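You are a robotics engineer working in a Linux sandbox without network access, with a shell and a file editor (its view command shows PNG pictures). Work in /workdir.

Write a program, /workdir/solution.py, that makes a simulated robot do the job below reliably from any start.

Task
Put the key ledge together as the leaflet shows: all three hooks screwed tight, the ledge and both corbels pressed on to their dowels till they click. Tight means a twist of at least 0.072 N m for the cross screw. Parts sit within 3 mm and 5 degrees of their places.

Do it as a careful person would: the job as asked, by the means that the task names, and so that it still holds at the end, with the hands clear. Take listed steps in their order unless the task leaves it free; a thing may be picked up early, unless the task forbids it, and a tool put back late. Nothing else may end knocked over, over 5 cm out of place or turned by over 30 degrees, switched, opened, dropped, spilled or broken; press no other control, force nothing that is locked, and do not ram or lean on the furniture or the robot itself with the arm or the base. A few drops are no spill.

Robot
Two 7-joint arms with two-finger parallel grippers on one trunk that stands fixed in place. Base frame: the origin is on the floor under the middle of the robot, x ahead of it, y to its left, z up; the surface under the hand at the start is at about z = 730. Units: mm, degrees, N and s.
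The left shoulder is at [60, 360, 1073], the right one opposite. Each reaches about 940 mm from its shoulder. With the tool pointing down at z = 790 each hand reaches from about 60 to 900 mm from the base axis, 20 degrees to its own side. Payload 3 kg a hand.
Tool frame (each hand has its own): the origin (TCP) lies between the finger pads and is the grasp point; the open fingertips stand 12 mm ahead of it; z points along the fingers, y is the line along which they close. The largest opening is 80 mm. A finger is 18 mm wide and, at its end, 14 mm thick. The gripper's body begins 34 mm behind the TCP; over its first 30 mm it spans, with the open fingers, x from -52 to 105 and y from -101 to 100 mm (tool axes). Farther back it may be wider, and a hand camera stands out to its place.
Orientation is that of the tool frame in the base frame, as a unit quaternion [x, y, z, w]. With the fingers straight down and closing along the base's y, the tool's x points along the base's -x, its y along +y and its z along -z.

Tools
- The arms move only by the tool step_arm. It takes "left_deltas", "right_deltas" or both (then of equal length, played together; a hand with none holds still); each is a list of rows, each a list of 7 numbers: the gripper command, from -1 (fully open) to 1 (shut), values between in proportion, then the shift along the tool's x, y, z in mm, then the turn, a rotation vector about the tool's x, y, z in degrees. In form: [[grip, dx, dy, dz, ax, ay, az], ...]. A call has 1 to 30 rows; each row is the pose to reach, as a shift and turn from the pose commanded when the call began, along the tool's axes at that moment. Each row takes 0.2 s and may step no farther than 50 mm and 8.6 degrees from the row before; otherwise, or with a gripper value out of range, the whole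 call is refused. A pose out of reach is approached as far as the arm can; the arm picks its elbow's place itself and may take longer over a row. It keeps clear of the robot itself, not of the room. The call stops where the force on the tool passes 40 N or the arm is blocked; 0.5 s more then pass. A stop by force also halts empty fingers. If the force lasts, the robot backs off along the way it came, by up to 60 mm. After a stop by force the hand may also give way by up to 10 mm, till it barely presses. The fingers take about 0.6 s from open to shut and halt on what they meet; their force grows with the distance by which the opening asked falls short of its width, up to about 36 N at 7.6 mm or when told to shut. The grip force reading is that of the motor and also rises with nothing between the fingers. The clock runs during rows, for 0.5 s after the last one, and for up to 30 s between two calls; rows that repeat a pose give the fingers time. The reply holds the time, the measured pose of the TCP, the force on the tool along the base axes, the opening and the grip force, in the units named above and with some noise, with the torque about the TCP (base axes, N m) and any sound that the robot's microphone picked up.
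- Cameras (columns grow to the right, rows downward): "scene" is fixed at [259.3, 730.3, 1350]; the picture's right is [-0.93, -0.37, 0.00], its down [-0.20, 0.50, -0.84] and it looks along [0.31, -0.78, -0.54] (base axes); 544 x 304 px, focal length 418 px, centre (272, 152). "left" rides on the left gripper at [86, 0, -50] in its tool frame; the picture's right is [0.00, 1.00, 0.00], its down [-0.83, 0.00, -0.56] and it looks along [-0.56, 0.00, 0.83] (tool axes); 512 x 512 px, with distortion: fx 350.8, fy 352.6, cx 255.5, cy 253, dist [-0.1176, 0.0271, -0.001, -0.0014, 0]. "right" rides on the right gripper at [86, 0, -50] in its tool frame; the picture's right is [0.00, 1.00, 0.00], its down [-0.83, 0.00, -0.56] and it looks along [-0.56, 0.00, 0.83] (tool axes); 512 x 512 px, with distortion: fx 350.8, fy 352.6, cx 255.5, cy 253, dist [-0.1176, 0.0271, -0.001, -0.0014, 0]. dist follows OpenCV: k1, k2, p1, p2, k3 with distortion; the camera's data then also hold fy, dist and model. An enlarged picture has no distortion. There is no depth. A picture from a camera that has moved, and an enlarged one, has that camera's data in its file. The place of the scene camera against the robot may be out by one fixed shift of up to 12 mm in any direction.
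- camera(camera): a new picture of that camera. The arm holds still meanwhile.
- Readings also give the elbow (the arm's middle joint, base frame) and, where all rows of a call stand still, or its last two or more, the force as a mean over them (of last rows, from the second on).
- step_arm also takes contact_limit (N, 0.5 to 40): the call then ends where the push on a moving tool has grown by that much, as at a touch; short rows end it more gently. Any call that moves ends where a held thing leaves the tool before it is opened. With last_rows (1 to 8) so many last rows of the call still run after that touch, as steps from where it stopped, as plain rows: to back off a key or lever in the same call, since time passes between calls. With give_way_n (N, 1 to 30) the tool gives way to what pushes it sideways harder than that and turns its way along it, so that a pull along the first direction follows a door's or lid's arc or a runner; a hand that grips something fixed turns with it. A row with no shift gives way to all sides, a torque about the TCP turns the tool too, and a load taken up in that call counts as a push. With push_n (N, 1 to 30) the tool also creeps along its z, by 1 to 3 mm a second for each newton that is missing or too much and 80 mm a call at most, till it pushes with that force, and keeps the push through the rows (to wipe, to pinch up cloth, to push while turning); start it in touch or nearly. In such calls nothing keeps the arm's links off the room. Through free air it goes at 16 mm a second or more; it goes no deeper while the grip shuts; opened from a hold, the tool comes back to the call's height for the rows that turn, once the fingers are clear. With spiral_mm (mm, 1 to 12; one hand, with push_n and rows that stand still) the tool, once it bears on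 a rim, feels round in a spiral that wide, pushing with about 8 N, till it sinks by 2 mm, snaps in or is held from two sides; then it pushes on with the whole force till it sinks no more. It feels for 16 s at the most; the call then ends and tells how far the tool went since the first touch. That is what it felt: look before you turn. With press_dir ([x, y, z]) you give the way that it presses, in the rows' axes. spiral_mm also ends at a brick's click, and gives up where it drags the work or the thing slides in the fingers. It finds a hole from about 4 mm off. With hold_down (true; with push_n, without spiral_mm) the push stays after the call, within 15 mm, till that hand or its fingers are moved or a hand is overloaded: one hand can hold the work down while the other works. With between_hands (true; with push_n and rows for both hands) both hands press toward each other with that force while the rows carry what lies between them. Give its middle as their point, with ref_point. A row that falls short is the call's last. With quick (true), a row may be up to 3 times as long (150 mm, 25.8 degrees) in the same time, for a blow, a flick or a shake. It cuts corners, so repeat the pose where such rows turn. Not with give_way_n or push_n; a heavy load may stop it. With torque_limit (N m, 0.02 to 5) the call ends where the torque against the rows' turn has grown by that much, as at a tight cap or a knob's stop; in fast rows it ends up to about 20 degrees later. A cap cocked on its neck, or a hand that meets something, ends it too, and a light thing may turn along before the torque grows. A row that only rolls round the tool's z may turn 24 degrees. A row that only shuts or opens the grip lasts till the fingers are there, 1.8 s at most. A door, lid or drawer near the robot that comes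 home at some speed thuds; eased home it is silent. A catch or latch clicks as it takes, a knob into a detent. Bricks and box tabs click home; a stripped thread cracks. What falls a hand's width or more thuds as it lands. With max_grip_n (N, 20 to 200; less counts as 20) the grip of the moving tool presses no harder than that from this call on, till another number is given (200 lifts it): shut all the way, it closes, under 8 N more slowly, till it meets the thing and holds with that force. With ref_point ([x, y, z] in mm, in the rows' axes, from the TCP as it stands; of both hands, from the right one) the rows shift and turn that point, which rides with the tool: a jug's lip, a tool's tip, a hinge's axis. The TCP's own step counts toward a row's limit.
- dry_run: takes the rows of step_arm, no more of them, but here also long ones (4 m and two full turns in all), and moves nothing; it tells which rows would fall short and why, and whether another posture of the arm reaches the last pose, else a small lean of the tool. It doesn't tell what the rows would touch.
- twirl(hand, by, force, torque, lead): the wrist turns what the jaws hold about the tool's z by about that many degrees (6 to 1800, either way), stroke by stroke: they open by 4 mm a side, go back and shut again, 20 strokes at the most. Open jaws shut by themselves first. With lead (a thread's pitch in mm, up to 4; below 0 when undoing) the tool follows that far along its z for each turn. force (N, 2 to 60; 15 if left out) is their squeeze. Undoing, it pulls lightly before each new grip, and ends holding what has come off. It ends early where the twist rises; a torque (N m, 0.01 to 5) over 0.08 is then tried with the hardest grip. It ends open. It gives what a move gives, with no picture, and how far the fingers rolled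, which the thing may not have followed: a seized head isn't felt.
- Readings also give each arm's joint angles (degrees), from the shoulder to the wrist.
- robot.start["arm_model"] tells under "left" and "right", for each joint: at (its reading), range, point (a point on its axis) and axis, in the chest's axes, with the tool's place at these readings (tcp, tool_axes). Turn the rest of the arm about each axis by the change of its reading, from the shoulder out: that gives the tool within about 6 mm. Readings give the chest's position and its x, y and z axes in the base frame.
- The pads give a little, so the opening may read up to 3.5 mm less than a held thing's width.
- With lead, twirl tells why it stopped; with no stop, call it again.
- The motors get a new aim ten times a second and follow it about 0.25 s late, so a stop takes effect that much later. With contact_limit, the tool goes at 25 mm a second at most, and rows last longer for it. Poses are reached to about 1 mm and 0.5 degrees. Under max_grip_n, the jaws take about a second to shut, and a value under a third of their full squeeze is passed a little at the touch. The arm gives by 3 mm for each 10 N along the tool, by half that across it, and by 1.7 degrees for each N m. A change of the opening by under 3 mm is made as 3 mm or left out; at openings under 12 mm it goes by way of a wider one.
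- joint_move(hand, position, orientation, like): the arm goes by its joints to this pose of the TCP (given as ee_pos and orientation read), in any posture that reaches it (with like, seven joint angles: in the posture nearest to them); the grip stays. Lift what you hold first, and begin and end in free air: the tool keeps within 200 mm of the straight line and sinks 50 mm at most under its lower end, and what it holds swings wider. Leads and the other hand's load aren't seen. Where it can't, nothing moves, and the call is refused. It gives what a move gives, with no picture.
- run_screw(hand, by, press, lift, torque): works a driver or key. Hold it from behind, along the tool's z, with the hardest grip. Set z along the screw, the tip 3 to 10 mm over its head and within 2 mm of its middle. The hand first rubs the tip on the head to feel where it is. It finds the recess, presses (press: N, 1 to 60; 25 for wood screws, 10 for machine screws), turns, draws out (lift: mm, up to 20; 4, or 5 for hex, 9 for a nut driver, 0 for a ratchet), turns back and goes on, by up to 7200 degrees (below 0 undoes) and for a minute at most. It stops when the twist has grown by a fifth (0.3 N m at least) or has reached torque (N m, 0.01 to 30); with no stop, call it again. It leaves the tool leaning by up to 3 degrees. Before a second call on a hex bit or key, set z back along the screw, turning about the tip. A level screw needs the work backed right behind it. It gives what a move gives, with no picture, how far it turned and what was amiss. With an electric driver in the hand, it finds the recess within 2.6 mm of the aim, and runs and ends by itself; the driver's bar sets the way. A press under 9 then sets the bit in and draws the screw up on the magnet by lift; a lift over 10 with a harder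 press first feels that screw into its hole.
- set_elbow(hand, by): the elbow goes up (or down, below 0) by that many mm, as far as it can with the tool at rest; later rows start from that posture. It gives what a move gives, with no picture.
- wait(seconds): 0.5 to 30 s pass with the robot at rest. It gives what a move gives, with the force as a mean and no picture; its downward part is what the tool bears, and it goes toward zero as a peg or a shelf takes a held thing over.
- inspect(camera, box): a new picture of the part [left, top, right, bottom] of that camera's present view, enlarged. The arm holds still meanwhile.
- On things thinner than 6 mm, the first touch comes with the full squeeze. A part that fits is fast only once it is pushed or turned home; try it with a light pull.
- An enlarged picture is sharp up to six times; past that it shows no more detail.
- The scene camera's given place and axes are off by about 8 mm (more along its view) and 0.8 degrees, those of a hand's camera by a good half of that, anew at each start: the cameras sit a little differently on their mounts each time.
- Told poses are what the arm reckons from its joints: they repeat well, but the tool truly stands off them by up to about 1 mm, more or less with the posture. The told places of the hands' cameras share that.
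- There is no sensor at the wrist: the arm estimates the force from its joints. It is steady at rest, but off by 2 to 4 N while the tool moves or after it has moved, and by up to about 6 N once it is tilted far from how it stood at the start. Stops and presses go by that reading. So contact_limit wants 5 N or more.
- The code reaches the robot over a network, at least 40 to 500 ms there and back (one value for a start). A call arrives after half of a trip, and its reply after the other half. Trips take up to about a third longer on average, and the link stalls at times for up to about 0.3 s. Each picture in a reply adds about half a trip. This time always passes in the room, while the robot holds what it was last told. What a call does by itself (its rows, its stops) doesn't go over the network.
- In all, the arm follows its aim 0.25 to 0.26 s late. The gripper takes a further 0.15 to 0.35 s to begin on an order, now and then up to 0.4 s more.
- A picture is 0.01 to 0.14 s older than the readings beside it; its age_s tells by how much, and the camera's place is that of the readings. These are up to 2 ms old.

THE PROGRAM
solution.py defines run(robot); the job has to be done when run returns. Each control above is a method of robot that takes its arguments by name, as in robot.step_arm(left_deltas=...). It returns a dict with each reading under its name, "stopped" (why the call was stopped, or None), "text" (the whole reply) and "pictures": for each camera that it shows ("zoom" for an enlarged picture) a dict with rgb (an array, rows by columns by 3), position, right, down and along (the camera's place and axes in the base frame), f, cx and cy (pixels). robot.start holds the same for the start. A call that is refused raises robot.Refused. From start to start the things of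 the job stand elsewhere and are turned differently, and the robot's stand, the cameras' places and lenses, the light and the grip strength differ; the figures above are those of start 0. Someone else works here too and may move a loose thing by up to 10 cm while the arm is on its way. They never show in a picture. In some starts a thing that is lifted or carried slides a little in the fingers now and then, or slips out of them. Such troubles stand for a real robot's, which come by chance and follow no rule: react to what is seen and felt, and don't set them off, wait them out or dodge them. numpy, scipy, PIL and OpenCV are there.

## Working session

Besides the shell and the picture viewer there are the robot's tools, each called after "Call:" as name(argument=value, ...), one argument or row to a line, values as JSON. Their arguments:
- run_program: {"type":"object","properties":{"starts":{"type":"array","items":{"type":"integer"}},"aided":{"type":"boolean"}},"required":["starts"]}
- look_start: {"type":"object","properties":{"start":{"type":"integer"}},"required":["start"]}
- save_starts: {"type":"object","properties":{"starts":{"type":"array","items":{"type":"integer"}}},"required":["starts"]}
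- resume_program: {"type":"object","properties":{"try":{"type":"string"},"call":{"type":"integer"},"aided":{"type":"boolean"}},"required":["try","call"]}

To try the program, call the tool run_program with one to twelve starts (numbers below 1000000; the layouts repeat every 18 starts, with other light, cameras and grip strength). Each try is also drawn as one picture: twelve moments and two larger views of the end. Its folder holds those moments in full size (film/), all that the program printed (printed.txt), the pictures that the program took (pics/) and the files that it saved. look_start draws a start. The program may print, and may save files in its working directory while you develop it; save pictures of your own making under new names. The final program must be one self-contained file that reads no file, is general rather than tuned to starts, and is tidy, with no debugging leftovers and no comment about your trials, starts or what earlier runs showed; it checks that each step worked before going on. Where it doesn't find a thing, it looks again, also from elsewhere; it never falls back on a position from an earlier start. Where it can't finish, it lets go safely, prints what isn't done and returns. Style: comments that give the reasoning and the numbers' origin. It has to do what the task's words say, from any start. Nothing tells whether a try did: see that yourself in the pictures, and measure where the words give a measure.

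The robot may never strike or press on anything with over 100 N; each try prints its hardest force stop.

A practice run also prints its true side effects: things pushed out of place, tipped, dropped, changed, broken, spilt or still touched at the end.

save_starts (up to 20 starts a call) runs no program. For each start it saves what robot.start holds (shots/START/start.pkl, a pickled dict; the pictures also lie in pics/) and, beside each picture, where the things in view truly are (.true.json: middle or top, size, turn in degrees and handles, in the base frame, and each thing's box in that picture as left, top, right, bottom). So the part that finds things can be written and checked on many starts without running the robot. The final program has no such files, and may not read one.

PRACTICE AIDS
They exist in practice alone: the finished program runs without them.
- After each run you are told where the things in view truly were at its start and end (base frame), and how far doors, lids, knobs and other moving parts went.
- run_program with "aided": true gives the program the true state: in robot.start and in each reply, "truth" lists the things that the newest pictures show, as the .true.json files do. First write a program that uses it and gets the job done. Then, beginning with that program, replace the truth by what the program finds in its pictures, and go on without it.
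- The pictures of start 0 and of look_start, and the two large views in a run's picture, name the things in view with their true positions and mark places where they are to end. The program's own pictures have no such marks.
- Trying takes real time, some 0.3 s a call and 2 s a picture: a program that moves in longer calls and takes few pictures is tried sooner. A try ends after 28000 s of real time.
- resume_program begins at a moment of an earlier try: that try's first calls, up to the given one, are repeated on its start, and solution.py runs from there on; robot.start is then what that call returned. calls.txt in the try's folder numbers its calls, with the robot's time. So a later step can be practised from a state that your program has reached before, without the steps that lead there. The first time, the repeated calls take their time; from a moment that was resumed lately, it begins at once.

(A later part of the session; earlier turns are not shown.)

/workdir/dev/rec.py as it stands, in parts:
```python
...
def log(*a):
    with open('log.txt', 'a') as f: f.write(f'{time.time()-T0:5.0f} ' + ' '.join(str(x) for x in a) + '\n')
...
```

Call:
run_program(
  starts=[0,1,5,9,2,6,8,11,10,14,3,15],
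  aided=true,
)

```text
start 0: the program ran to its end; ended at 557 s after 230 calls; force stops 0; side effects: none; picture: runs/023_start0/film.png
truly, at the start (base frame, mm): key hook middle [478.0, 96.0, 757.0], turned -98.0 degrees; key hook middle [504.0, 221.0, 758.0], turned 64.0 degrees; key hook middle [499.0, 48.0, 758.0], turned 105.0 degrees; cross screw middle [594.0, 254.0, 749.0], turned -179.0 degrees; ledge middle [765.0, -33.0, 772.0], turned -90.0 degrees; cross screw middle [554.0, -62.0, 749.0], turned 174.0 degrees; corbel middle [701.0, 232.0, 765.0], turned -90.0 degrees; corbel middle [743.0, 293.0, 765.0], turned -65.0 degrees; cross screw middle [494.0, -161.0, 749.0], turned -174.0 degrees; cross screwdriver middle [640.0, -323.0, 753.0], turned 0.0 degrees; back board middle [645.0, -33.0, 753.0], turned -90.0 degrees; blue work board middle [640.0, -33.0, 741.0], turned -90.0 degrees; leaflet middle [927.0, -114.0, 863.0], turned -92.0 degrees
truly, at the end (base frame, mm): key hook middle [477.0, 96.0, 757.0], turned -97.0 degrees; key hook middle [620.0, 62.0, 774.0], turned -90.0 degrees; key hook middle [499.0, 48.0, 758.0], turned 105.0 degrees; cross screw middle [633.0, 62.0, 751.0], turned 63.0 degrees; ledge middle [765.0, -33.0, 772.0], turned -90.0 degrees; cross screw middle [554.0, -62.0, 749.0], turned 174.0 degrees; corbel middle [701.0, 232.0, 765.0], turned -90.0 degrees; corbel middle [743.0, 293.0, 765.0], turned -65.0 degrees; cross screw middle [494.0, -161.0, 749.0], turned -174.0 degrees; cross screwdriver middle [639.0, -322.0, 753.0], turned -1.0 degrees

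start 1: the program ran to its end; ended at 614 s after 239 calls; force stops 0; side effects: none; picture: runs/023_start1/film.png
truly, at the start (base frame, mm): key hook middle [610.0, 380.0, 758.0], turned -38.0 degrees; key hook middle [549.0, 229.0, 758.0], turned -75.0 degrees; key hook middle [533.0, 9.0, 758.0], turned 111.0 degrees; cross screw middle [598.0, 85.0, 749.0], turned -13.0 degrees; ledge middle [815.0, 67.0, 772.0], turned -90.0 degrees; cross screw middle [527.0, 298.0, 741.0], turned -136.0 degrees; corbel middle [780.0, 390.0, 765.0], turned -23.0 degrees; corbel middle [681.0, 393.0, 765.0], turned 36.0 degrees; cross screw middle [549.0, -101.0, 749.0], turned -8.0 degrees; cross screwdriver middle [690.0, -223.0, 753.0], turned 0.0 degrees; back board middle [695.0, 67.0, 753.0], turned -90.0 degrees; blue work board middle [690.0, 67.0, 741.0], turned -90.0 degrees; leaflet middle [965.0, 47.0, 863.0], turned -89.0 degrees
truly, at the end (base frame, mm): key hook middle [669.0, 162.0, 774.0], turned -90.0 degrees; key hook middle [549.0, 229.0, 758.0], turned -76.0 degrees; key hook middle [533.0, 9.0, 758.0], turned 111.0 degrees; cross screw middle [598.0, 85.0, 749.0], turned -13.0 degrees; ledge middle [815.0, 67.0, 772.0], turned -90.0 degrees; cross screw middle [682.0, 162.0, 751.0], turned -39.0 degrees; corbel middle [781.0, 390.0, 765.0], turned -23.0 degrees; corbel middle [682.0, 393.0, 765.0], turned 36.0 degrees; cross screw middle [549.0, -101.0, 749.0], turned -8.0 degrees; cross screwdriver middle [690.0, -221.0, 753.0], turned -1.0 degrees

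start 5: the program ran to its end; ended at 651 s after 425 calls; force stops 0; side effects: kl screw0 is still touched; picture: runs/023_start5/film.png
truly, at the start (base frame, mm): key hook middle [657.0, 282.0, 750.0], turned -53.0 degrees; key hook middle [525.0, 42.0, 758.0], turned -93.0 degrees; key hook middle [478.0, -54.0, 758.0], turned 60.0 degrees; cross screw middle [551.0, 227.0, 749.0], turned 128.0 degrees; ledge middle [765.0, -83.0, 772.0], turned -90.0 degrees; cross screw middle [532.0, -52.0, 749.0], turned 36.0 degrees; corbel middle [750.0, 262.0, 765.0], turned -8.0 degrees; corbel middle [665.0, 233.0, 765.0], turned 86.0 degrees; cross screw middle [490.0, -175.0, 749.0], turned -53.0 degrees; back board middle [645.0, -83.0, 753.0], turned -90.0 degrees; blue work board middle [640.0, -83.0, 741.0], turned -90.0 degrees; cross screwdriver middle [640.0, -373.0, 753.0], turned 0.0 degrees; leaflet middle [924.0, -68.0, 863.0], turned -91.0 degrees
truly, at the end (base frame, mm): key hook middle [634.0, 305.0, 738.0], turned 129.0 degrees; key hook middle [621.0, -82.0, 774.0], turned -90.0 degrees; key hook middle [488.0, -58.0, 758.0], turned 57.0 degrees; cross screw middle [633.0, 13.0, 779.0], turned 98.0 degrees; ledge middle [765.0, -83.0, 772.0], turned -90.0 degrees; cross screw middle [532.0, -52.0, 749.0], turned 36.0 degrees; corbel middle [750.0, 262.0, 765.0], turned -8.0 degrees; corbel middle [665.0, 233.0, 765.0], turned 86.0 degrees; cross screw middle [490.0, -175.0, 749.0], turned -53.0 degrees; back board middle [645.0, -83.0, 753.0], turned -90.0 degrees; blue work board middle [640.0, -83.0, 741.0], turned -90.0 degrees; leaflet middle [924.0, -68.0, 863.0], turned -91.0 degrees; cross screwdriver middle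 [640.0, -373.0, 753.0], turned 0.0 degrees
Trouble: no grasp is free for the hook.
Trouble: the hook doesn't go into its pocket.
Trouble: the hook doesn't go into its pocket.
Trouble: the left hand has lost its load.
 "solution.py", line 851, in place_of
    return part.pose if part.seat is None else self.board @ part.seat
                        ^^^^^^^^^
AttributeError: 'NoneType' object has no attribute 'seat'

start 9: the program ran to its end; ended at 545 s after 236 calls; force stops 0; side effects: none; picture: runs/023_start9/film.png
truly, at the start (base frame, mm): key hook middle [704.0, 228.0, 758.0], turned -70.0 degrees; key hook middle [603.0, -33.0, 758.0], turned -88.0 degrees; key hook middle [606.0, 216.0, 758.0], turned 131.0 degrees; cross screw middle [618.0, 9.0, 749.0], turned -37.0 degrees; ledge middle [865.0, -83.0, 772.0], turned -90.0 degrees; cross screw middle [614.0, -270.0, 749.0], turned 113.0 degrees; corbel middle [850.0, 218.0, 765.0], turned 177.0 degrees; corbel middle [730.0, 285.0, 757.0], turned 128.0 degrees; cross screw middle [643.0, -71.0, 749.0], turned -40.0 degrees; back board middle [745.0, -83.0, 753.0], turned -90.0 degrees; blue work board middle [740.0, -83.0, 741.0], turned -90.0 degrees; cross screwdriver middle [740.0, -373.0, 753.0], turned 0.0 degrees
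truly, at the end (base frame, mm): key hook middle [719.0, 11.0, 774.0], turned -90.0 degrees; key hook middle [603.0, -33.0, 758.0], turned -88.0 degrees; key hook middle [606.0, 216.0, 758.0], turned 131.0 degrees; cross screw middle [732.0, 12.0, 751.0], turned -117.0 degrees; ledge middle [865.0, -83.0, 772.0], turned -90.0 degrees; cross screw middle [614.0, -270.0, 749.0], turned 113.0 degrees; corbel middle [850.0, 218.0, 765.0], turned 177.0 degrees; corbel middle [730.0, 285.0, 757.0], turned 128.0 degrees; cross screw middle [643.0, -71.0, 749.0], turned -40.0 degrees; cross screwdriver middle [738.0, -377.0, 750.0], turned -3.0 degrees
Trouble: the right hand has lost its load.

start 2: the program ran to its end; ended at 276 s after 173 calls; force stops 0; side effects: none; picture: runs/023_start2/film.png
truly, at the start (base frame, mm): key hook middle [549.0, 317.0, 758.0], turned 172.0 degrees; key hook middle [692.0, 362.0, 758.0], turned -158.0 degrees; key hook middle [475.0, 63.0, 756.0], turned -41.0 degrees; cross screw middle [495.0, 207.0, 749.0], turned 96.0 degrees; ledge middle [765.0, 17.0, 772.0], turned -90.0 degrees; cross screw middle [528.0, 75.0, 749.0], turned -141.0 degrees; corbel middle [701.0, 282.0, 765.0], turned -90.0 degrees; corbel middle [617.0, 368.0, 763.0], turned -139.0 degrees; cross screw middle [494.0, -176.0, 749.0], turned 9.0 degrees; cross screwdriver middle [640.0, -273.0, 753.0], turned 0.0 degrees; back board middle [645.0, 17.0, 753.0], turned -90.0 degrees; blue work board middle [640.0, 17.0, 741.0], turned -90.0 degrees
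truly, at the end (base frame, mm): key hook middle [549.0, 317.0, 758.0], turned 172.0 degrees; key hook middle [692.0, 362.0, 758.0], turned -158.0 degrees; key hook middle [475.0, 63.0, 756.0], turned -41.0 degrees; ledge middle [697.0, 16.0, 791.0], turned -90.0 degrees; corbel middle [658.0, -156.0, 784.0], turned -90.0 degrees; corbel middle [659.0, 188.0, 784.0], turned -90.0 degrees; cross screw middle [494.0, -176.0, 749.0], turned 9.0 degrees; cross screwdriver middle [640.0, -273.0, 753.0], turned 0.0 degrees

start 6: the program ran to its end; ended at 341 s after 200 calls; force stops 0; side effects: none; picture: runs/023_start6/film.png
truly, at the start (base frame, mm): key hook middle [481.0, -53.0, 758.0], turned 98.0 degrees; key hook middle [769.0, 145.0, 758.0], turned 129.0 degrees; key hook middle [481.0, -200.0, 758.0], turned 108.0 degrees; ledge middle [765.0, -133.0, 772.0], turned -90.0 degrees; cross screw middle [510.0, -307.0, 749.0], turned -97.0 degrees; corbel middle [618.0, 155.0, 765.0], turned -104.0 degrees; corbel middle [705.0, 236.0, 740.0], turned -64.0 degrees; cross screw middle [523.0, -117.0, 749.0], turned 70.0 degrees; cross screwdriver middle [640.0, -423.0, 753.0], turned 0.0 degrees; back board middle [645.0, -133.0, 753.0], turned -90.0 degrees; blue work board middle [640.0, -133.0, 741.0], turned -90.0 degrees
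truly, at the end (base frame, mm): key hook middle [481.0, -53.0, 758.0], turned 98.0 degrees; key hook middle [769.0, 145.0, 758.0], turned 129.0 degrees; key hook middle [481.0, -200.0, 758.0], turned 108.0 degrees; cross screw middle [496.0, 100.0, 749.0], turned 40.0 degrees; ledge middle [697.0, -133.0, 791.0], turned -90.0 degrees; cross screw middle [510.0, -307.0, 749.0], turned -97.0 degrees; corbel middle [658.0, -305.0, 784.0], turned -90.0 degrees; corbel middle [657.0, 39.0, 784.0], turned -90.0 degrees; cross screw middle [523.0, -117.0, 749.0], turned 70.0 degrees; cross screwdriver middle [640.0, -423.0, 753.0], turned 0.0 degrees

start 8: the program ran to its end; ended at 307 s after 179 calls; force stops 0; side effects: none; picture: runs/023_start8/film.png
truly, at the start (base frame, mm): key hook middle [507.0, 94.0, 758.0], turned 54.0 degrees; key hook middle [554.0, -77.0, 758.0], turned 171.0 degrees; key hook middle [488.0, 24.0, 758.0], turned 146.0 degrees; cross screw middle [498.0, -25.0, 749.0], turned -54.0 degrees; ledge middle [765.0, -33.0, 772.0], turned -90.0 degrees; cross screw middle [550.0, -2.0, 749.0], turned 36.0 degrees; corbel middle [836.0, 213.0, 740.0], turned 142.0 degrees; corbel middle [694.0, 284.0, 765.0], turned 108.0 degrees; cross screw middle [477.0, -174.0, 741.0], turned 116.0 degrees; back board middle [645.0, -33.0, 753.0], turned -90.0 degrees; blue work board middle [640.0, -33.0, 741.0], turned -90.0 degrees; cross screwdriver middle [640.0, -323.0, 753.0], turned 0.0 degrees
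truly, at the end (base frame, mm): key hook middle [507.0, 94.0, 758.0], turned 54.0 degrees; key hook middle [554.0, -77.0, 758.0], turned 171.0 degrees; key hook middle [488.0, 24.0, 758.0], turned 146.0 degrees; ledge middle [765.0, -33.0, 772.0], turned -90.0 degrees; cross screw middle [550.0, -2.0, 749.0], turned 36.0 degrees; corbel middle [836.0, 213.0, 740.0], turned 142.0 degrees; corbel middle [657.0, 139.0, 784.0], turned -90.0 degrees; cross screw middle [477.0, -174.0, 741.0], turned 116.0 degrees; cross screwdriver middle [640.0, -323.0, 753.0], turned 0.0 degrees; leaflet middle [919.0, -61.0, 863.0], turned -93.0 degrees; back board middle [645.0, -33.0, 753.0], turned -90.0 degrees; blue work board middle [640.0, -33.0, 741.0], turned -90.0 degrees
Trouble: no grasp is free for the corbel.
Trouble: no grasp is free for the corbel.
Trouble: no grasp is free for the corbel.
Trouble: no grasp is free for the corbel.
Trouble: no grasp is free for the corbel.
               ~~~~~~~~~~~^^^^^^^^^^^^^^^^
  File "solution.py", line 1877, in attempt
    raise Trouble(f'{step.__name__} failed again and again')
<run_path>.Trouble: press_on failed again and again

start 11: the program ran to its end; ended at 345 s after 162 calls; force stops 0; side effects: none; picture: runs/023_start11/film.png
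truly, at the start (base frame, mm): key hook middle [553.0, 161.0, 758.0], turned 107.0 degrees; key hook middle [551.0, -262.0, 758.0], turned -168.0 degrees; key hook middle [528.0, -187.0, 758.0], turned 92.0 degrees; cross screw middle [543.0, -69.0, 749.0], turned -17.0 degrees; ledge middle [815.0, -83.0, 772.0], turned -90.0 degrees; cross screw middle [537.0, -131.0, 749.0], turned -75.0 degrees; corbel middle [706.0, 273.0, 762.0], turned -43.0 degrees; corbel middle [637.0, 248.0, 765.0], turned -165.0 degrees; cross screw middle [562.0, 70.0, 749.0], turned 61.0 degrees; back board middle [695.0, -83.0, 753.0], turned -90.0 degrees; blue work board middle [690.0, -83.0, 741.0], turned -90.0 degrees; cross screwdriver middle [690.0, -373.0, 753.0], turned 0.0 degrees
truly, at the end (base frame, mm): key hook middle [553.0, 161.0, 758.0], turned 107.0 degrees; key hook middle [551.0, -262.0, 758.0], turned -168.0 degrees; key hook middle [528.0, -187.0, 758.0], turned 92.0 degrees; cross screw middle [543.0, -69.0, 749.0], turned -17.0 degrees; ledge middle [744.0, -80.0, 792.0], turned -90.0 degrees; cross screw middle [537.0, -131.0, 749.0], turned -75.0 degrees; corbel middle [705.0, 92.0, 784.0], turned -90.0 degrees; corbel middle [706.0, -252.0, 784.0], turned -90.0 degrees; cross screw middle [562.0, 70.0, 749.0], turned 61.0 degrees; cross screwdriver middle [690.0, -373.0, 753.0], turned 0.0 degrees

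start 10: the program ran to its end; ended at 902 s after 599 calls; force stops 1, the hardest at 40 N; side effects: none; picture: runs/023_start10/film.png
truly, at the start (base frame, mm): key hook middle [500.0, 45.0, 758.0], turned -30.0 degrees; key hook middle [525.0, -8.0, 758.0], turned -93.0 degrees; key hook middle [502.0, 118.0, 758.0], turned 70.0 degrees; cross screw middle [482.0, -5.0, 741.0], turned 18.0 degrees; ledge middle [765.0, -133.0, 772.0], turned -90.0 degrees; corbel middle [552.0, 187.0, 765.0], turned 36.0 degrees; corbel middle [776.0, 131.0, 765.0], turned -36.0 degrees; cross screw middle [478.0, -37.0, 741.0], turned -50.0 degrees; cross screwdriver middle [640.0, -423.0, 753.0], turned 0.0 degrees; back board middle [645.0, -133.0, 753.0], turned -90.0 degrees; blue work board middle [640.0, -133.0, 741.0], turned -90.0 degrees; leaflet middle [926.0, -76.0, 863.0], turned -87.0 degrees
truly, at the end (base frame, mm): key hook middle [619.0, -134.0, 774.0], turned -90.0 degrees; key hook middle [620.0, -228.0, 774.0], turned -90.0 degrees; key hook middle [619.0, -39.0, 774.0], turned -90.0 degrees; ledge middle [765.0, -133.0, 772.0], turned -90.0 degrees; cross screw middle [632.0, -229.0, 756.0], turned -24.0 degrees; corbel middle [552.0, 187.0, 765.0], turned 36.0 degrees; corbel middle [776.0, 131.0, 765.0], turned -36.0 degrees; cross screw middle [632.0, -134.0, 756.0], turned -25.0 degrees; cross screwdriver middle [640.0, -423.0, 753.0], turned 0.0 degrees
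Trouble: the hook doesn't go into its pocket.
Trouble: the right hand has lost its load.
Trouble: the hook doesn't go into its pocket.
Trouble: the right arm didn't get there (stopped in row 3 (right hand): the force on the tool passed its limit at 40 N (the readings are from after the stop); the commanded pose is now the measured one).
Trouble: the right hand has lost its load.
Trouble: the right arm didn't get there (out of reach).
Trouble: the right hand has lost its load.

start 14: the program ran to its end; ended at 441 s after 240 calls; force stops 0; side effects: none; picture: runs/023_start14/film.png
truly, at the start (base frame, mm): key hook middle [531.0, 44.0, 758.0], turned -79.0 degrees; key hook middle [603.0, 316.0, 758.0], turned -50.0 degrees; key hook middle [491.0, 193.0, 738.0], turned -15.0 degrees; cross screw middle [601.0, 42.0, 749.0], turned -73.0 degrees; ledge middle [815.0, 17.0, 772.0], turned -90.0 degrees; cross screw middle [560.0, 185.0, 749.0], turned 75.0 degrees; corbel middle [700.0, 346.0, 765.0], turned 113.0 degrees; corbel middle [778.0, 351.0, 765.0], turned -48.0 degrees; cross screw middle [525.0, -173.0, 741.0], turned -100.0 degrees; cross screwdriver middle [690.0, -273.0, 753.0], turned 0.0 degrees; back board middle [695.0, 17.0, 753.0], turned -90.0 degrees; blue work board middle [690.0, 17.0, 741.0], turned -90.0 degrees
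truly, at the end (base frame, mm): key hook middle [531.0, 44.0, 758.0], turned -79.0 degrees; key hook middle [671.0, 112.0, 774.0], turned -90.0 degrees; key hook middle [405.0, 2.0, 750.0], turned 120.0 degrees; cross screw middle [601.0, 42.0, 749.0], turned -73.0 degrees; ledge middle [815.0, 17.0, 772.0], turned -90.0 degrees; cross screw middle [560.0, 185.0, 749.0], turned 75.0 degrees; corbel middle [700.0, 346.0, 765.0], turned 113.0 degrees; corbel middle [778.0, 351.0, 765.0], turned -48.0 degrees; cross screw middle [525.0, -173.0, 741.0], turned -100.0 degrees; cross screwdriver middle [690.0, -273.0, 753.0], turned 0.0 degrees
Trouble: the right arm didn't get there (out of reach).
Trouble: the right arm didn't get there (out of reach).
Trouble: the right arm didn't get there (out of reach).
Trouble: the right arm didn't get there (out of reach).
Trouble: the right arm didn't get there (out of reach).
             ~~~~~~~~~~~^^^^^^^^^^^^^^^^
  File "solution.py", line 1877, in attempt
    raise Trouble(f'{step.__name__} failed again and again')
<run_path>.Trouble: mount_hook failed again and again

start 3: the program ran to its end; ended at 579 s after 380 calls; force stops 0; side effects: none; picture: runs/023_start3/film.png
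truly, at the start (base frame, mm): key hook middle [575.0, 252.0, 758.0], turned -86.0 degrees; key hook middle [518.0, 55.0, 755.0], turned 80.0 degrees; key hook middle [529.0, 196.0, 758.0], turned -82.0 degrees; cross screw middle [555.0, 121.0, 749.0], turned -105.0 degrees; ledge middle [815.0, 67.0, 772.0], turned -90.0 degrees; cross screw middle [601.0, 91.0, 749.0], turned 81.0 degrees; corbel middle [651.0, 394.0, 765.0], turned -76.0 degrees; corbel middle [570.0, 372.0, 765.0], turned 18.0 degrees; cross screw middle [526.0, 109.0, 741.0], turned 18.0 degrees; back board middle [695.0, 67.0, 753.0], turned -90.0 degrees; blue work board middle [690.0, 67.0, 741.0], turned -90.0 degrees; cross screwdriver middle [690.0, -223.0, 753.0], turned 0.0 degrees
truly, at the end (base frame, mm): key hook middle [667.0, 162.0, 774.0], turned -90.0 degrees; key hook middle [665.0, -28.0, 774.0], turned -89.0 degrees; key hook middle [666.0, 67.0, 774.0], turned -90.0 degrees; ledge middle [815.0, 67.0, 772.0], turned -90.0 degrees; cross screw middle [679.0, -28.0, 756.0], turned 52.0 degrees; corbel middle [651.0, 394.0, 765.0], turned -76.0 degrees; corbel middle [569.0, 372.0, 765.0], turned 18.0 degrees; cross screw middle [679.0, 67.0, 756.0], turned -103.0 degrees; cross screwdriver middle [690.0, -223.0, 753.0], turned 0.0 degrees
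Trouble: the hook doesn't go into its pocket.

start 15: the program ran to its end; ended at 629 s after 401 calls; force stops 0; side effects: none; picture: runs/023_start15/film.png
truly, at the start (base frame, mm): key hook middle [793.0, 365.0, 757.0], turned -145.0 degrees; key hook middle [519.0, -118.0, 755.0], turned 119.0 degrees; key hook middle [530.0, 22.0, 758.0], turned 104.0 degrees; cross screw middle [568.0, 103.0, 749.0], turned -49.0 degrees; ledge middle [815.0, 17.0, 772.0], turned -90.0 degrees; cross screw middle [600.0, 48.0, 749.0], turned -111.0 degrees; corbel middle [524.0, 275.0, 763.0], turned 127.0 degrees; corbel middle [624.0, 342.0, 765.0], turned 77.0 degrees; cross screw middle [553.0, 165.0, 749.0], turned 43.0 degrees; back board middle [695.0, 17.0, 753.0], turned -90.0 degrees; blue work board middle [690.0, 17.0, 741.0], turned -90.0 degrees; cross screwdriver middle [690.0, -273.0, 753.0], turned 0.0 degrees
truly, at the end (base frame, mm): key hook middle [670.0, 112.0, 774.0], turned -90.0 degrees; key hook middle [671.0, -78.0, 774.0], turned -90.0 degrees; key hook middle [670.0, 17.0, 774.0], turned -90.0 degrees; cross screw middle [683.0, 17.0, 756.0], turned -29.0 degrees; ledge middle [815.0, 17.0, 772.0], turned -90.0 degrees; cross screw middle [684.0, -78.0, 756.0], turned -141.0 degrees; corbel middle [524.0, 275.0, 763.0], turned 127.0 degrees; corbel middle [624.0, 342.0, 765.0], turned 77.0 degrees; cross screwdriver middle [690.0, -273.0, 753.0], turned 0.0 degrees
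Trouble: the hook doesn't go into its pocket.
Trouble: the right hand has lost its load.
```

```bash
cd /workdir; cat > dev/lg.sh <<'E'
#!/bin/bash
# lg.sh run start [from_t to_t]
sed -e 's/^ *[0-9]* //' -e 's/ contact: the push on the tool grew by/ contact/' -e 's/(the readings are from after the stop)//' -e 's/; the commanded pose is now the measured one//' -e 's/  */ /g' -e 's/\[ /[/g' -e 's/ \]/]/g' /workdir/runs/$1_start$2/log.txt | awk -v a=${3:-0} -v b=${4:-99999} '/^t[0-9]+ /{t=substr($1,2)+0} t>=a&&t<=b' | cut -c1-${W:-230}
E
chmod +x dev/lg.sh; dev/lg.sh 023 0 90 | grep -v classify
```

```text
t97 found screw [554.98 -63.23 750.28] [0.01 -0.01 1.] 
t111 found screw [594.04 253.7 750.8] [-0. 0.01 1.] 
t111 found hook [499.21 47.19 759.38] [0. -0. 1.] 
t111 found hook [503.74 220.56 758.45] [0. 0. 1.] 
t129 found screw [494.91 -162.2 749.98] [0.02 -0.02 1.] 
t129 found hook [477.73 96. 757.35] [0.33 -0. 0.94] 
t145 found corbel [700.82 231.62 765.24] [0. 0.01 1.] 
t145 found corbel [742.48 292.96 765.15] [0. 0. 1.] 
 TRUE hook(478, 96, 757)y-98t20 hook(504, 221, 758)y64t0 hook(499, 48, 758)y105t0 screw(594, 254, 749)y-179t0 screw(554, -62, 749)y174t0 corbel(701, 232, 765)y-90t0 corbel(743, 293, 765)y-65t0 screw(494, -161, 749)y-174t0
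t145 leg 0.00 0.00 0.00 0.00 
t152 sight hook [1. -0.74 -0.57] [-0.01 -0.15 -0.12] 0.99 #1
t159 gripped left 13.60 14 [-0.07 -0.02 0.22] lean 0.00 [0.3 -0.2 -0.2] 
t167 board [-0.67 -0.01 0.05] 0.05 0.98 520.00 
t167 load hook [-0.59 0.02 -0.22] [0.03 -0.42 0.21] 1.00 13.40 #2
t170 board [-0.03 -0.2 -0.1] 0.01 0.98 596.00 
t170 load hook [0.05 -0.01 -0.02] [-0.05 -0.14 0.16] 0.97 13.40 #3
 [109 step_arm t=181.0] stopped in row 9 (left hand): the force on the tool changed by as much as was asked
t182 lowered [-0.83 0.34 5.79] [-0.13 -0.26 2.59] [0.6 0. 0.] 
t185 board [0.24 0.24 0.33] 0.05 0.93 388.00 
t185 sight hook [-0.67 -0.15 -0.38] [-0.08 -0.12 -0.72] 0.97 #4
t185 hook misfit [-0.67 -0.15 -0.37] [-0.08 -0.12 -0.72] 
 TRUE hook(478, 96, 757)y-98t20 hook(621, 62, 774)y-91t0 hook(499, 48, 758)y105t0 board(645, -33, 753)y-90t0 board(640, -33, 741)y-90t0
t185 leg 0.83 0.01 0.80 0.03 
t193 sight screw [-0.12 -0.69 -0.73] [-0.5 -0.1 0.] 0.95 #5
t201 gripped left 7.80 9 [0.3 0.1 0.33] lean 0.00 [-0.5 -0.3 0.8] 
t207 board [-0.01 -0.4 -0.16] 0.03 0.93 960.00 
t207 load screw [0.17 0.12 0.14] [0.68 -0.64 0.] 1.00 7.80 #6
t210 board [-0.03 0.01 0.04] 0.04 0.94 1468.00 
t210 load screw [-0.27 0.05 0.18] [0.11 -0.35 0.] 0.99 7.80 #7
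t210 hole [0.06 0.27 0.28] 0.84 #8
 [138 step_arm t=224.6] stopped in row 27 (left hand): the force on the tool changed by as much as was asked
t226 lowered [0.47 0.34 14.81] [-0.13 0.04 0.11] [0.2 -1.1 -0.4] 
t229 board [-0.13 0.23 0.16] 0.08 0.91 860.00 
t229 sight screw [0.09 0.09 -0.81] [0.44 -1.4 0.] 1.00 #9
 TRUE hook(477, 96, 757)y-98t20 hook(621, 62, 774)y-91t0 hook(499, 48, 758)y105t0 screw(634, 62, 756)y75t0 screw(554, -62, 749)y174t0 screw(494, -161, 749)y-174t0 board(645, -33, 753)y-90t0 board(640, -33, 741)y-90t0
t229 leg 2.25 0.88 0.00 1.36 
t245 sight screwdriver [0.38 -0.22 -0.01] [-0.01 -0.95 -0.26] 0.87 #10
t254 gripped right 31.20 31 [-0.1 -0.78 0.18] lean 7.51 [0.2 0.2 1.4] 
t261 load screwdriver [0.77 -0.16 -0.01] [0.03 -0.46 -0.07] 0.69 31.20 #11
t269 handover [0.14 -0.62 -1.36] 1.24 0.79 #12
t274 taker at [0.21 -0.23 0.11] 
t276 taken 33.00 [-1.7 -1.1 -1.2] [-1.9 -0.3 -1.9] 
t288 load screwdriver [-0.18 -0.3 0.11] [-0.34 0.23 0.] 0.83 33.00 #13
t288 board [0.4 -0.37 -0.01] 0.02 0.92 1016.00 
t291 hole [0.34 -0.21 -0.6] 0.97 #14
t291 head [0.05 0.15 0.16] 1.00 tip [-0.58 0.73 171.29] #15
t296 aimed #16
 [178 run_screw t=359.1] turned: 939.0
t359 driven [-3.66 3.58 23.08] [0.69 0.24 -0.] 140.48 
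t366 load screwdriver [0.15 0.02 0.14] [-0.16 0.92 0.] 0.84 32.80 #17
t366 board [-0.4 0.46 -0.22] 0.29 0.92 964.00 
t369 hole [0.37 -0.64 -0.43] 0.99 #18
t369 head [-0.02 0.29 -1.26] 1.00 tip [2.32 1.24 171.41] #19
t378 aimed #20
 [193 run_screw t=429.9] turned: 383.0
t430 driven [-1.86 1.14 22.42] [1.38 0.47 -0.] 127.90 
t438 load screwdriver [0.14 0.03 -0.1] [0.12 0.09 -0.] 0.85 32.60 #21
t438 board [-0.14 -0.26 0.02] 0.31 0.91 1024.00 
t440 hole [0.41 -0.18 -0.47] 0.98 #22
t440 head [-0.06 0.33 -2.48] 0.98 tip [2.73 0.89 171.31] #23
t449 aimed #24
 [208 run_screw t=503.3] turned: 633.0 | stopped: the twist has grown
t503 driven [2.19 -1.88 14.88] [-1.33 -1.43 0.] -29.69 
 TRUE hook(477, 96, 757)y-97t20 hook(620, 62, 774)y-90t0 hook(499, 48, 758)y105t0 screw(633, 62, 751)y63t0 screw(554, -62, 749)y174t0 screw(494, -161, 749)y-174t0 board(644, -33, 753)y-90t0 board(640, -33, 741)y-90t0
t510 load screwdriver [0.39 0.07 -1.47] [-0.15 1.05 0.] 0.76 32.30 #25
t519 handover [0.02 2.12 0.58] 0.26 0.72 #26
t523 taker at [0.01 0.19 -1.03] 
t525 taken 30.60 [-0.2 -0.6 1.1] [-2.6 -2.2 -2.9] 
t540 load screwdriver [1.6 -0.03 -1.56] [0. -0.05 0.49] 0.85 30.60 #27
 [226 step_arm t=546.6] stopped in row 13 (right hand): the force on the tool changed by as much as was asked
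t547 put screwdriver [-0.27 0.12 0.73] [-0.7 -0.7 1.5] 
t550 sight screwdriver [-0.07 0.77 0.65] [-0.02 -0.88 -1.34] 0.70 #28
t550 driver back 0.70 
end; robot time 556.7 cpu 19
```

```bash
cd /workdir; for s in 1 9; do dev/lg.sh 023 $s 200| grep -E "run_screw|driven|head|TROUB|end;"; done; W=300 dev/lg.sh 023 2 100 | grep -v -E "board|classify"; tail -qn1 runs/023*/log.txt
```

```text
t297 head [0.29 0.13 0.32] 1.00 tip [0.27 -0.04 172.35] #17
 [179 run_screw t=363.6] turned: 652.0
t364 driven [-2.67 2.57 22.42] [0.16 0.79 -0.] 141.21 
t374 head [0.16 0.03 -1.43] 0.98 tip [1.93 0.49 172.21] #21
 [194 run_screw t=432.8] turned: 522.0
t433 driven [-2.79 2.51 20.8] [0.56 1.01 -0.] 133.48 
t443 head [0.12 0.17 -2.16] 1.00 tip [4.58 0.79 172.22] #25
 [203 run_screw t=493.1] turned: 522.0
t493 driven [-2.09 1.97 20.16] [0.93 1.6 -0.] 133.84 
t504 head [0. 0.26 -3.03] 0.96 tip [6.16 1.08 172.27] #29
 [217 run_screw t=559.2] turned: 423.0 | stopped: the twist has grown
t559 driven [1.43 -1.34 14.26] [-1.75 -1.73 0.] -35.17 
end; robot time 614.4 cpu 22
t290 head [0.22 -0.18 0.2] 1.00 tip [-0.93 -0.16 171.38] #17
 [177 run_screw t=361.1] turned: 968.0
t361 driven [-2.64 -0.07 22.25] [0.26 -0.02 0.] -62.67 
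t372 head [0.02 -0.18 -2.16] 1.00 tip [-2.45 0.27 171.41] #21
 [190 run_screw t=432.2] turned: 918.0
t432 driven [-2.85 -2.12 21.02] [0.53 0.22 -0.] -61.44 
t443 head [-0.09 -0.32 -3.09] 0.96 tip [-3.4 0.46 171.47] #25
 [205 run_screw t=482.9] turned: 323.0 | stopped: the twist has grown
t483 driven [1.88 -1.57 15.18] [-0.05 -0.22 0.] -26.71 
t489 TROUBLE the right hand has lost its load 
end; robot time 545.0 cpu 20
t108 found hook [692.01 361.4 759.01] [0.32 -0.13 0.94] 
t119 found screw [494.69 207.22 751.01] [0. 0. 1.] 
t119 found hook [548.54 317.08 759.31] [-0. 0. 1.] 
t119 found corbel [700.64 282.14 766.01] [0. 0.01 1.] 
t134 found screw [493.77 -175.62 750.6] [0. 0. 1.] 
t149 found corbel [616.6 367.67 763.9] [0.17 -0.15 0.97] 
 TRUE hook(549, 317, 758)y172t0 hook(692, 362, 758)y-158t21 hook(475, 63, 756)y-41t18 screw(495, 207, 749)y96t0 screw(528, 75, 749)y-141t0 corbel(701, 282, 765)y-90t0 corbel(617, 368, 763)y-139t14 screw(494, -176, 749)y9t0
t149 leg 1.37 1.37 0.00 0.00 
t156 sight corbel [0.21 -0.59 0.24] [-0.65 -0.03 0.04] 1.00 #1
t164 gripped left 19.70 20 [0.67 -0.05 -0.38] lean 13.62 [-2.2 -1.1 -1.6] 
t169 load corbel [0.04 -0.07 -0.05] [-0.09 0.4 0.04] 1.00 19.70 #2
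t172 load corbel [-0.04 -0. 0.06] [0.02 0.2 -0.01] 0.91 19.70 #3
 [110 step_arm t=179.4] stopped in row 14 (left hand): the force on the tool changed by as much as was asked
t180 lowered [-0.04 -0.08 15.47] [-0.04 -0.18 1.97] [-1.8 0.6 -0.7] 
 [112 step_arm t=184.1] heard: snap | stopped in row 15 (left hand): the force on the tool changed by as much as was asked
t184 pressed [-0.23 -0.26 0.57] [-1.7 0.4 0.9] 
t188 sight corbel [0. 0.02 0.5] [0.18 -0.26 -0.08] 0.96 #4
t188 pressed misfit [0. 0.02 0.5] [0.18 -0.26 -0.08] 
t188 leg 7.42 2.21 4.50 0.71 
t193 sight corbel [0.15 -0.85 0.04] [-0.41 0. -0.16] 1.00 #5
t200 gripped left 19.70 20 [-0.34 0.06 -0.76] lean 10.00 [-1.6 -1.1 0.3] 
t207 load corbel [-0.16 -0.05 -0.] [-0.1 0.17 0.03] 0.90 19.70 #6
t209 load corbel [-0.03 -0.01 -0.03] [-0.07 -0.1 -0.] 0.91 19.70 #7
t215 lowered [-0.02 0.09 15.53] [0.78 -0.51 1.03] [-0.4 -0.4 1.3] 
 [136 step_arm t=219.2] heard: snap | stopped in row 16 (left hand): the force on the tool changed by as much as was asked
t219 pressed [0.34 -0.47 -0.06] [0.4 0.2 1.] 
t224 sight corbel [0.2 0.04 0.16] [0.08 -0.39 -0.19] 0.94 #8
t224 pressed misfit [0.2 0.04 0.16] [0.08 -0.39 -0.19] 
t224 leg 0.43 0.16 0.00 0.27 
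t232 sight ledge [-0.06 0.16 0.28] [-0.01 -0.02 0.03] 1.00 #9
t242 gripped left 15.90 16 [-0.09 0.66 0.48] lean 10.00 [-2.1 -0.4 -0.2] 
t246 load ledge [-0.01 -0.1 -0.05] [-0.02 0.25 -0.] 0.99 15.90 #10
t249 load ledge [-0.01 -0. -0.07] [-0. -0.04 -0.01] 0.91 15.90 #11
 [165 step_arm t=261.0] stopped in row 14 (left hand): the force on the tool changed by as much as was asked
t262 lowered [0.51 0.3 15.57] [0.41 0.2 2.17] [-2.5 -0.4 -2.4] 
 [167 step_arm t=266.0] heard: snap | stopped in row 16 (left hand): the force on the tool changed by as much as was asked
t266 pressed [0.28 0.07 0.68] [-4.5 2.4 -1.1] 
t270 sight ledge [-0.06 -0.01 1.45] [0.29 -0.03 -0.08] 0.91 #12
t270 pressed misfit [-0.06 -0.01 1.45] [0.29 -0.03 -0.08] 
end; robot time 275.5 cpu 20
  847 end; robot time 556.7 cpu 19
  892 end; robot time 614.4 cpu 22
 1145 end; robot time 901.5 cpu 37
  483 end; robot time 344.4 cpu 20
  523 end; robot time 440.9 cpu 45
  830 end; robot time 629.4 cpu 29
  394 end; robot time 275.5 cpu 20
  781 end; robot time 578.7 cpu 30
  780 end; robot time 650.5 cpu 39
  470 end; robot time 340.5 cpu 26
  384 end; robot time 306.6 cpu 42
  756 end; robot time 545.0 cpu 20
```

```bash
cd /workdir; dev/lg.sh 023 9 480 | grep -v -E "classify|review"; echo; dev/lg.sh 023 5 100 | grep -v -E "classify|review|board|stopped in row.*changed by" | cut -c1-150 | head -120
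```

```text
t483 driven [1.88 -1.57 15.18] [-0.05 -0.22 0.] -26.71 
 TRUE hook(719, 11, 774)y-90t0 hook(603, -33, 758)y-88t0 hook(606, 216, 758)y131t0 screw(732, 12, 751)y-117t0 screw(643, -71, 749)y-40t0 board(744, -83, 753)y-89t0 board(740, -83, 741)y-90t0
 [207 step_arm t=489.4] heard: thud | stopped in row 20 (right hand): the held thing left the tool
t489 TROUBLE the right hand has lost its load 
t506 board [-0.58 -0.09 0.55] 0.55 0.94 3236.00 
t506 found screwdriver [549.36 5.69 743.19] [-1. -0. -0.06] 
t506 leg 2.04 0.60 0.80 0.64 
t519 sight screwdriver [0.16 0.81 -0.94] [0.1 -0.03 -0.11] 0.65 #27
t526 gripped right 27.40 31 [0.25 0.5 -0.3] lean 21.80 [-1.2 0.4 -0.8] 
t532 load screwdriver [-1.05 -0.11 -3.06] [-0.03 -1.57 -0.16] 0.66 27.40 #28
 [232 step_arm t=537.9] stopped in row 9 (right hand): the force on the tool changed by as much as was asked
t538 put screwdriver [0.28 0.39 4.35] [0.8 1.2 -0.2] 
t541 sight screwdriver [2.64 0.48 -1.03] [0.01 -0.64 0.43] 0.68 #29
t541 driver back 0.68 
end; robot time 545.0 cpu 20

t113 found screw [551.21 227.56 750.93] [0. 0.01 1.] 
t126 found hook [525.86 42.4 759.38] [-0. 0. 1.] 
t141 found screw [490.06 -174.83 751.03] [-0. 0.01 1.] 
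t141 found hook [332.22 441.18 740.62] [-0.81 -0.05 -0.59] 
t157 found corbel [665.47 233.91 767.22] [0. -0. 1.] 
t204 found corbel [750.62 263.33 765.42] [-0.23 -0.04 0.97] 
 TRUE hook(657, 282, 750)y-53t0 hook(525, 42, 758)y-93t0 hook(478, -54, 758)y60t0 screw(551, 227, 749)y128t0 screw(532, -52, 749)y36t0 corbel(750, 262
t204 TROUBLE no grasp is free for the hook 
 [117 dry_run t=None] left hand would fall short: row 4 (row 4: joint 2, 4 at its end (1 is at the shoulder); short by 13.0 mm and 4.0 degrees; no cle
 [121 dry_run t=None] left hand would fall short: row 2 (row 2: joint 2, 4 at its end (1 is at the shoulder); short by 28.0 mm and 24.0 degrees; no cl
 [122 dry_run t=None] left hand would fall short: row 2 (row 2: joint 2, 4 at its end (1 is at the shoulder); short by 22.0 mm and 16.0 degrees; no cl
 [123 dry_run t=None] left hand would fall short: row 2 (row 2: joint 2, 4 at its end (1 is at the shoulder); short by 30.0 mm and 27.0 degrees; no cl
 [124 dry_run t=None] left hand would fall short: row 1, 2, 3 (row 1: joint 2, 4 at its end (1 is at the shoulder); short by 5.0 mm and 3.0 degrees; a
 [125 dry_run t=None] left hand would fall short: row 3 (row 3: joint 2, 4 at its end (1 is at the shoulder); short by 28.0 mm and 28.0 degrees; no cl
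 [126 dry_run t=None] left hand would fall short: row 1 (row 1: joint 2, 4 at its end (1 is at the shoulder); short by 12.0 mm and 7.0 degrees; no cle
 [127 dry_run t=None] left hand would fall short: row 1, 2, 3 (row 1: joint 2, 4 at its end (1 is at the shoulder); short by 30.0 mm and 14.0 degrees;
 [128 dry_run t=None] left hand would fall short: row 1, 2 (row 1: joint 2, 4 at its end (1 is at the shoulder); short by 25.0 mm and 12.0 degrees; no
 [129 dry_run t=None] left hand would fall short: row 1, 2, 3 (row 1: joint 2, 4 at its end (1 is at the shoulder); short by 29.0 mm and 12.0 degrees;
 [130 dry_run t=None] left hand would fall short: row 1, 2, 3 (row 1: joint 2, 4 at its end (1 is at the shoulder); short by 28.0 mm and 15.0 degrees;
 [131 dry_run t=None] left hand would fall short: row 2, 3 (row 2: joint 2, 4 at its end (1 is at the shoulder); short by 44.0 mm and 33.0 degrees; an
 [132 dry_run t=None] left hand would fall short: row 1, 2 (row 1: joint 4 at its end (1 is at the shoulder); short by 21.0 mm and 9.0 degrees; anothe
t291 found hook [656.52 283.13 750.56] [-0.01 0. 1.] 
t291 leg 0.06 0.06 0.00 0.00 
t303 sight hook [0.09 -0.04 -0.52] [-0.09 -0.73 -0.13] 0.98 #1
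t311 gripped left 13.60 14 [0.28 0.1 0.04] lean 0.00 [-1.9 -0.9 -0.6] 
t316 load hook [-1.21 -0.1 0.29] [0.01 1. -0.02] 0.99 13.60 #2
t319 load hook [-0.55 -0.02 0.11] [0.04 3.45 0.21] 1.00 13.60 #3
t325 lowered [-0.04 -0.33 6.41] [0.16 -0.13 3.31] [-0.3 -0.2 0.3] 
t328 sight hook [-0.29 -0.29 1.09] [0.18 2.85 0.16] 0.97 #4
t328 hook misfit [-0.29 -0.29 1.09] [0.19 2.85 0.16] 
t342 sight hook [0.29 0.68 -0.75] [0.28 -1.62 0.23] 0.88 #5
t342 hook misfit [0.29 0.68 -0.75] [0.28 -1.62 0.23] 
t358 sight hook [3.41 0.39 -0.01] [0.3 -6.37 0.16] 0.86 #6
t358 hook misfit [3.41 0.38 -0.01] [0.28 -6.37 0.17] 
t371 sight hook [-1.75 -0.5 1.63] [0.08 0.03 0.31] 0.97 #7
t371 hook misfit [-1.75 -0.5 1.63] [0.08 0.03 0.31] 
t379 sight hook [-0.88 0.02 1.46] [0.1 0.59 0.76] 0.96 #8
t379 hook misfit [-0.88 0.01 1.46] [0.1 0.59 0.76] 
t384 TROUBLE the hook doesn't go into its pocket 
t394 put hook [0.44 -0.49 1.45] [-1.4 -0.3 0.7] 
t414 leg 0.09 0.09 0.00 0.00 
t419 sight hook [-1.39 1.12 -0.55] [0.15 -0.7 -0.89] 0.96 #9
t429 gripped right 13.50 14 [0.66 0.72 0.07] lean 0.00 [0.1 1.2 -0.3] 
t437 load hook [-0.92 -0.04 -0.5] [0.82 3.16 -0.5] 0.99 13.50 #10
t439 load hook [-0.05 0. -0.28] [0.14 2.05 -0.24] 0.99 13.50 #11
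t450 lowered [0.24 0.17 6.62] [0.34 0.67 3.22] [-0.6 0.6 -1.5] 
t453 sight hook [-0.2 0.09 2.04] [-1.65 1.27 0.01] 0.91 #12
t453 hook misfit [-0.2 0.09 2.04] [-1.65 1.27 0.01] 
t469 sight hook [3.07 0.24 0.93] [0.58 -6.29 1.36] 0.88 #13
t469 hook misfit [3.07 0.24 0.93] [0.58 -6.29 1.38] 
t479 sight hook [-2.08 0.26 1.73] [0.61 0.28 1.21] 0.98 #14
t479 hook misfit [-2.08 0.26 1.73] [0.61 0.28 1.21] 
t488 sight hook [-1.08 0.25 1.46] [0.49 2.02 1.47] 0.95 #15
t488 hook misfit [-1.08 0.25 1.46] [0.48 2.02 1.46] 
t497 sight hook [-1.58 0.18 1.06] [0.57 3.75 1.43] 0.97 #16
t497 hook misfit [-1.58 0.18 1.06] [0.57 3.76 1.43] 
t508 TROUBLE the hook doesn't go into its pocket 
t520 put hook [1.44 0.18 0.92] [0.6 1. -2.4] 
t540 found hook [488.11 -58.47 758.51] [0. 0. 1.] 
t540 leg 3.65 2.15 1.50 0.00 
t550 sight hook [1.2 0.24 0.52] [0.34 -1.36 -1.25] 0.95 #17
t557 gripped left 13.80 14 [0.18 0.23 0.42] lean 0.00 [-0.8 -0.4 0.9] 
 [363 step_arm t=558.6] stopped in row 4 (left hand): the held thing left the tool
t559 TROUBLE the left hand has lost its load 
t573 found hook [633.99 305.28 737.88] [-0.01 -1. -0.03] 
t573 leg 0.14 0.14 0.00 0.00 
t585 sight hook [-0.5 0. 0.31] [-0.07 -1.86 0.32] 0.95 #18
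t593 gripped right 13.50 14 [0.19 0.26 0.15] lean 0.00 [0.9 -0.3 -1.3] 
t598 load hook [-0.23 -0.07 0.22] [0.11 -0.24 0.] 1.00 13.50 #19
t600 load hook [-0.05 -0.02 -0.14] [0.09 0.95 0.12] 1.00 13.50 #20
t605 lowered [0.25 -0.11 5.54] [0.25 -0.01 2.54] [0.3 1.7 -1.1] 
t608 sight hook [-0.31 0.2 0.73] [0.13 3.66 0.32] 1.00 #21
t608 hook misfit [-0.31 0.2 0.73] [0.12 3.66 0.32] 
t622 sight hook [0.82 0.29 -0.44] [0.01 -0.49 0.37] 0.98 #22
t622 hook misfit [0.82 0.29 -0.44] [0.01 -0.49 0.37] 
t622 leg 0.80 0.00 0.80 0.00 
t634 sight screw [-0.05 -0.52 -0.47] [-0.53 0.28 0.] 0.98 #23
t643 gripped left 7.70 9 [0.49 -0.34 0.44] lean 0.00 [-1.4 -0.4 0.2] 
t648 load screw [-0.06 0.21 0.28] [1.41 -0.84 0.01] 0.99 7.70 #24
t650 load screw [-0.41 0.01 0.27] [0.09 0.41 0.] 0.97 7.70 #25
Traceback (most recent call last):
File "solution.py", line 1945, in run
try: main(rec)
~~~~^^^^^
File "solution.py", line 1970, in main
~~~~~~~~~~~^^^^^^^^^^^^^^^^^^
File "solution.py", line 1873, in attempt
return step(*arguments, turn)
File "solution.py", line 1691, in insert_screw
target, _ = self.hole_seen(hand, seat)
~~~~~~~~~~~~~~^^^^^^^^^^^^
File "solution.py", line 1677, in hole_seen
place = bench.place_of(hook)
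File "solution.py", line 851, in place_of
^^^^^^^^^
AttributeError: 'NoneType' object has no attribute 'seat'

end; robot time 650.5 cpu 39
```

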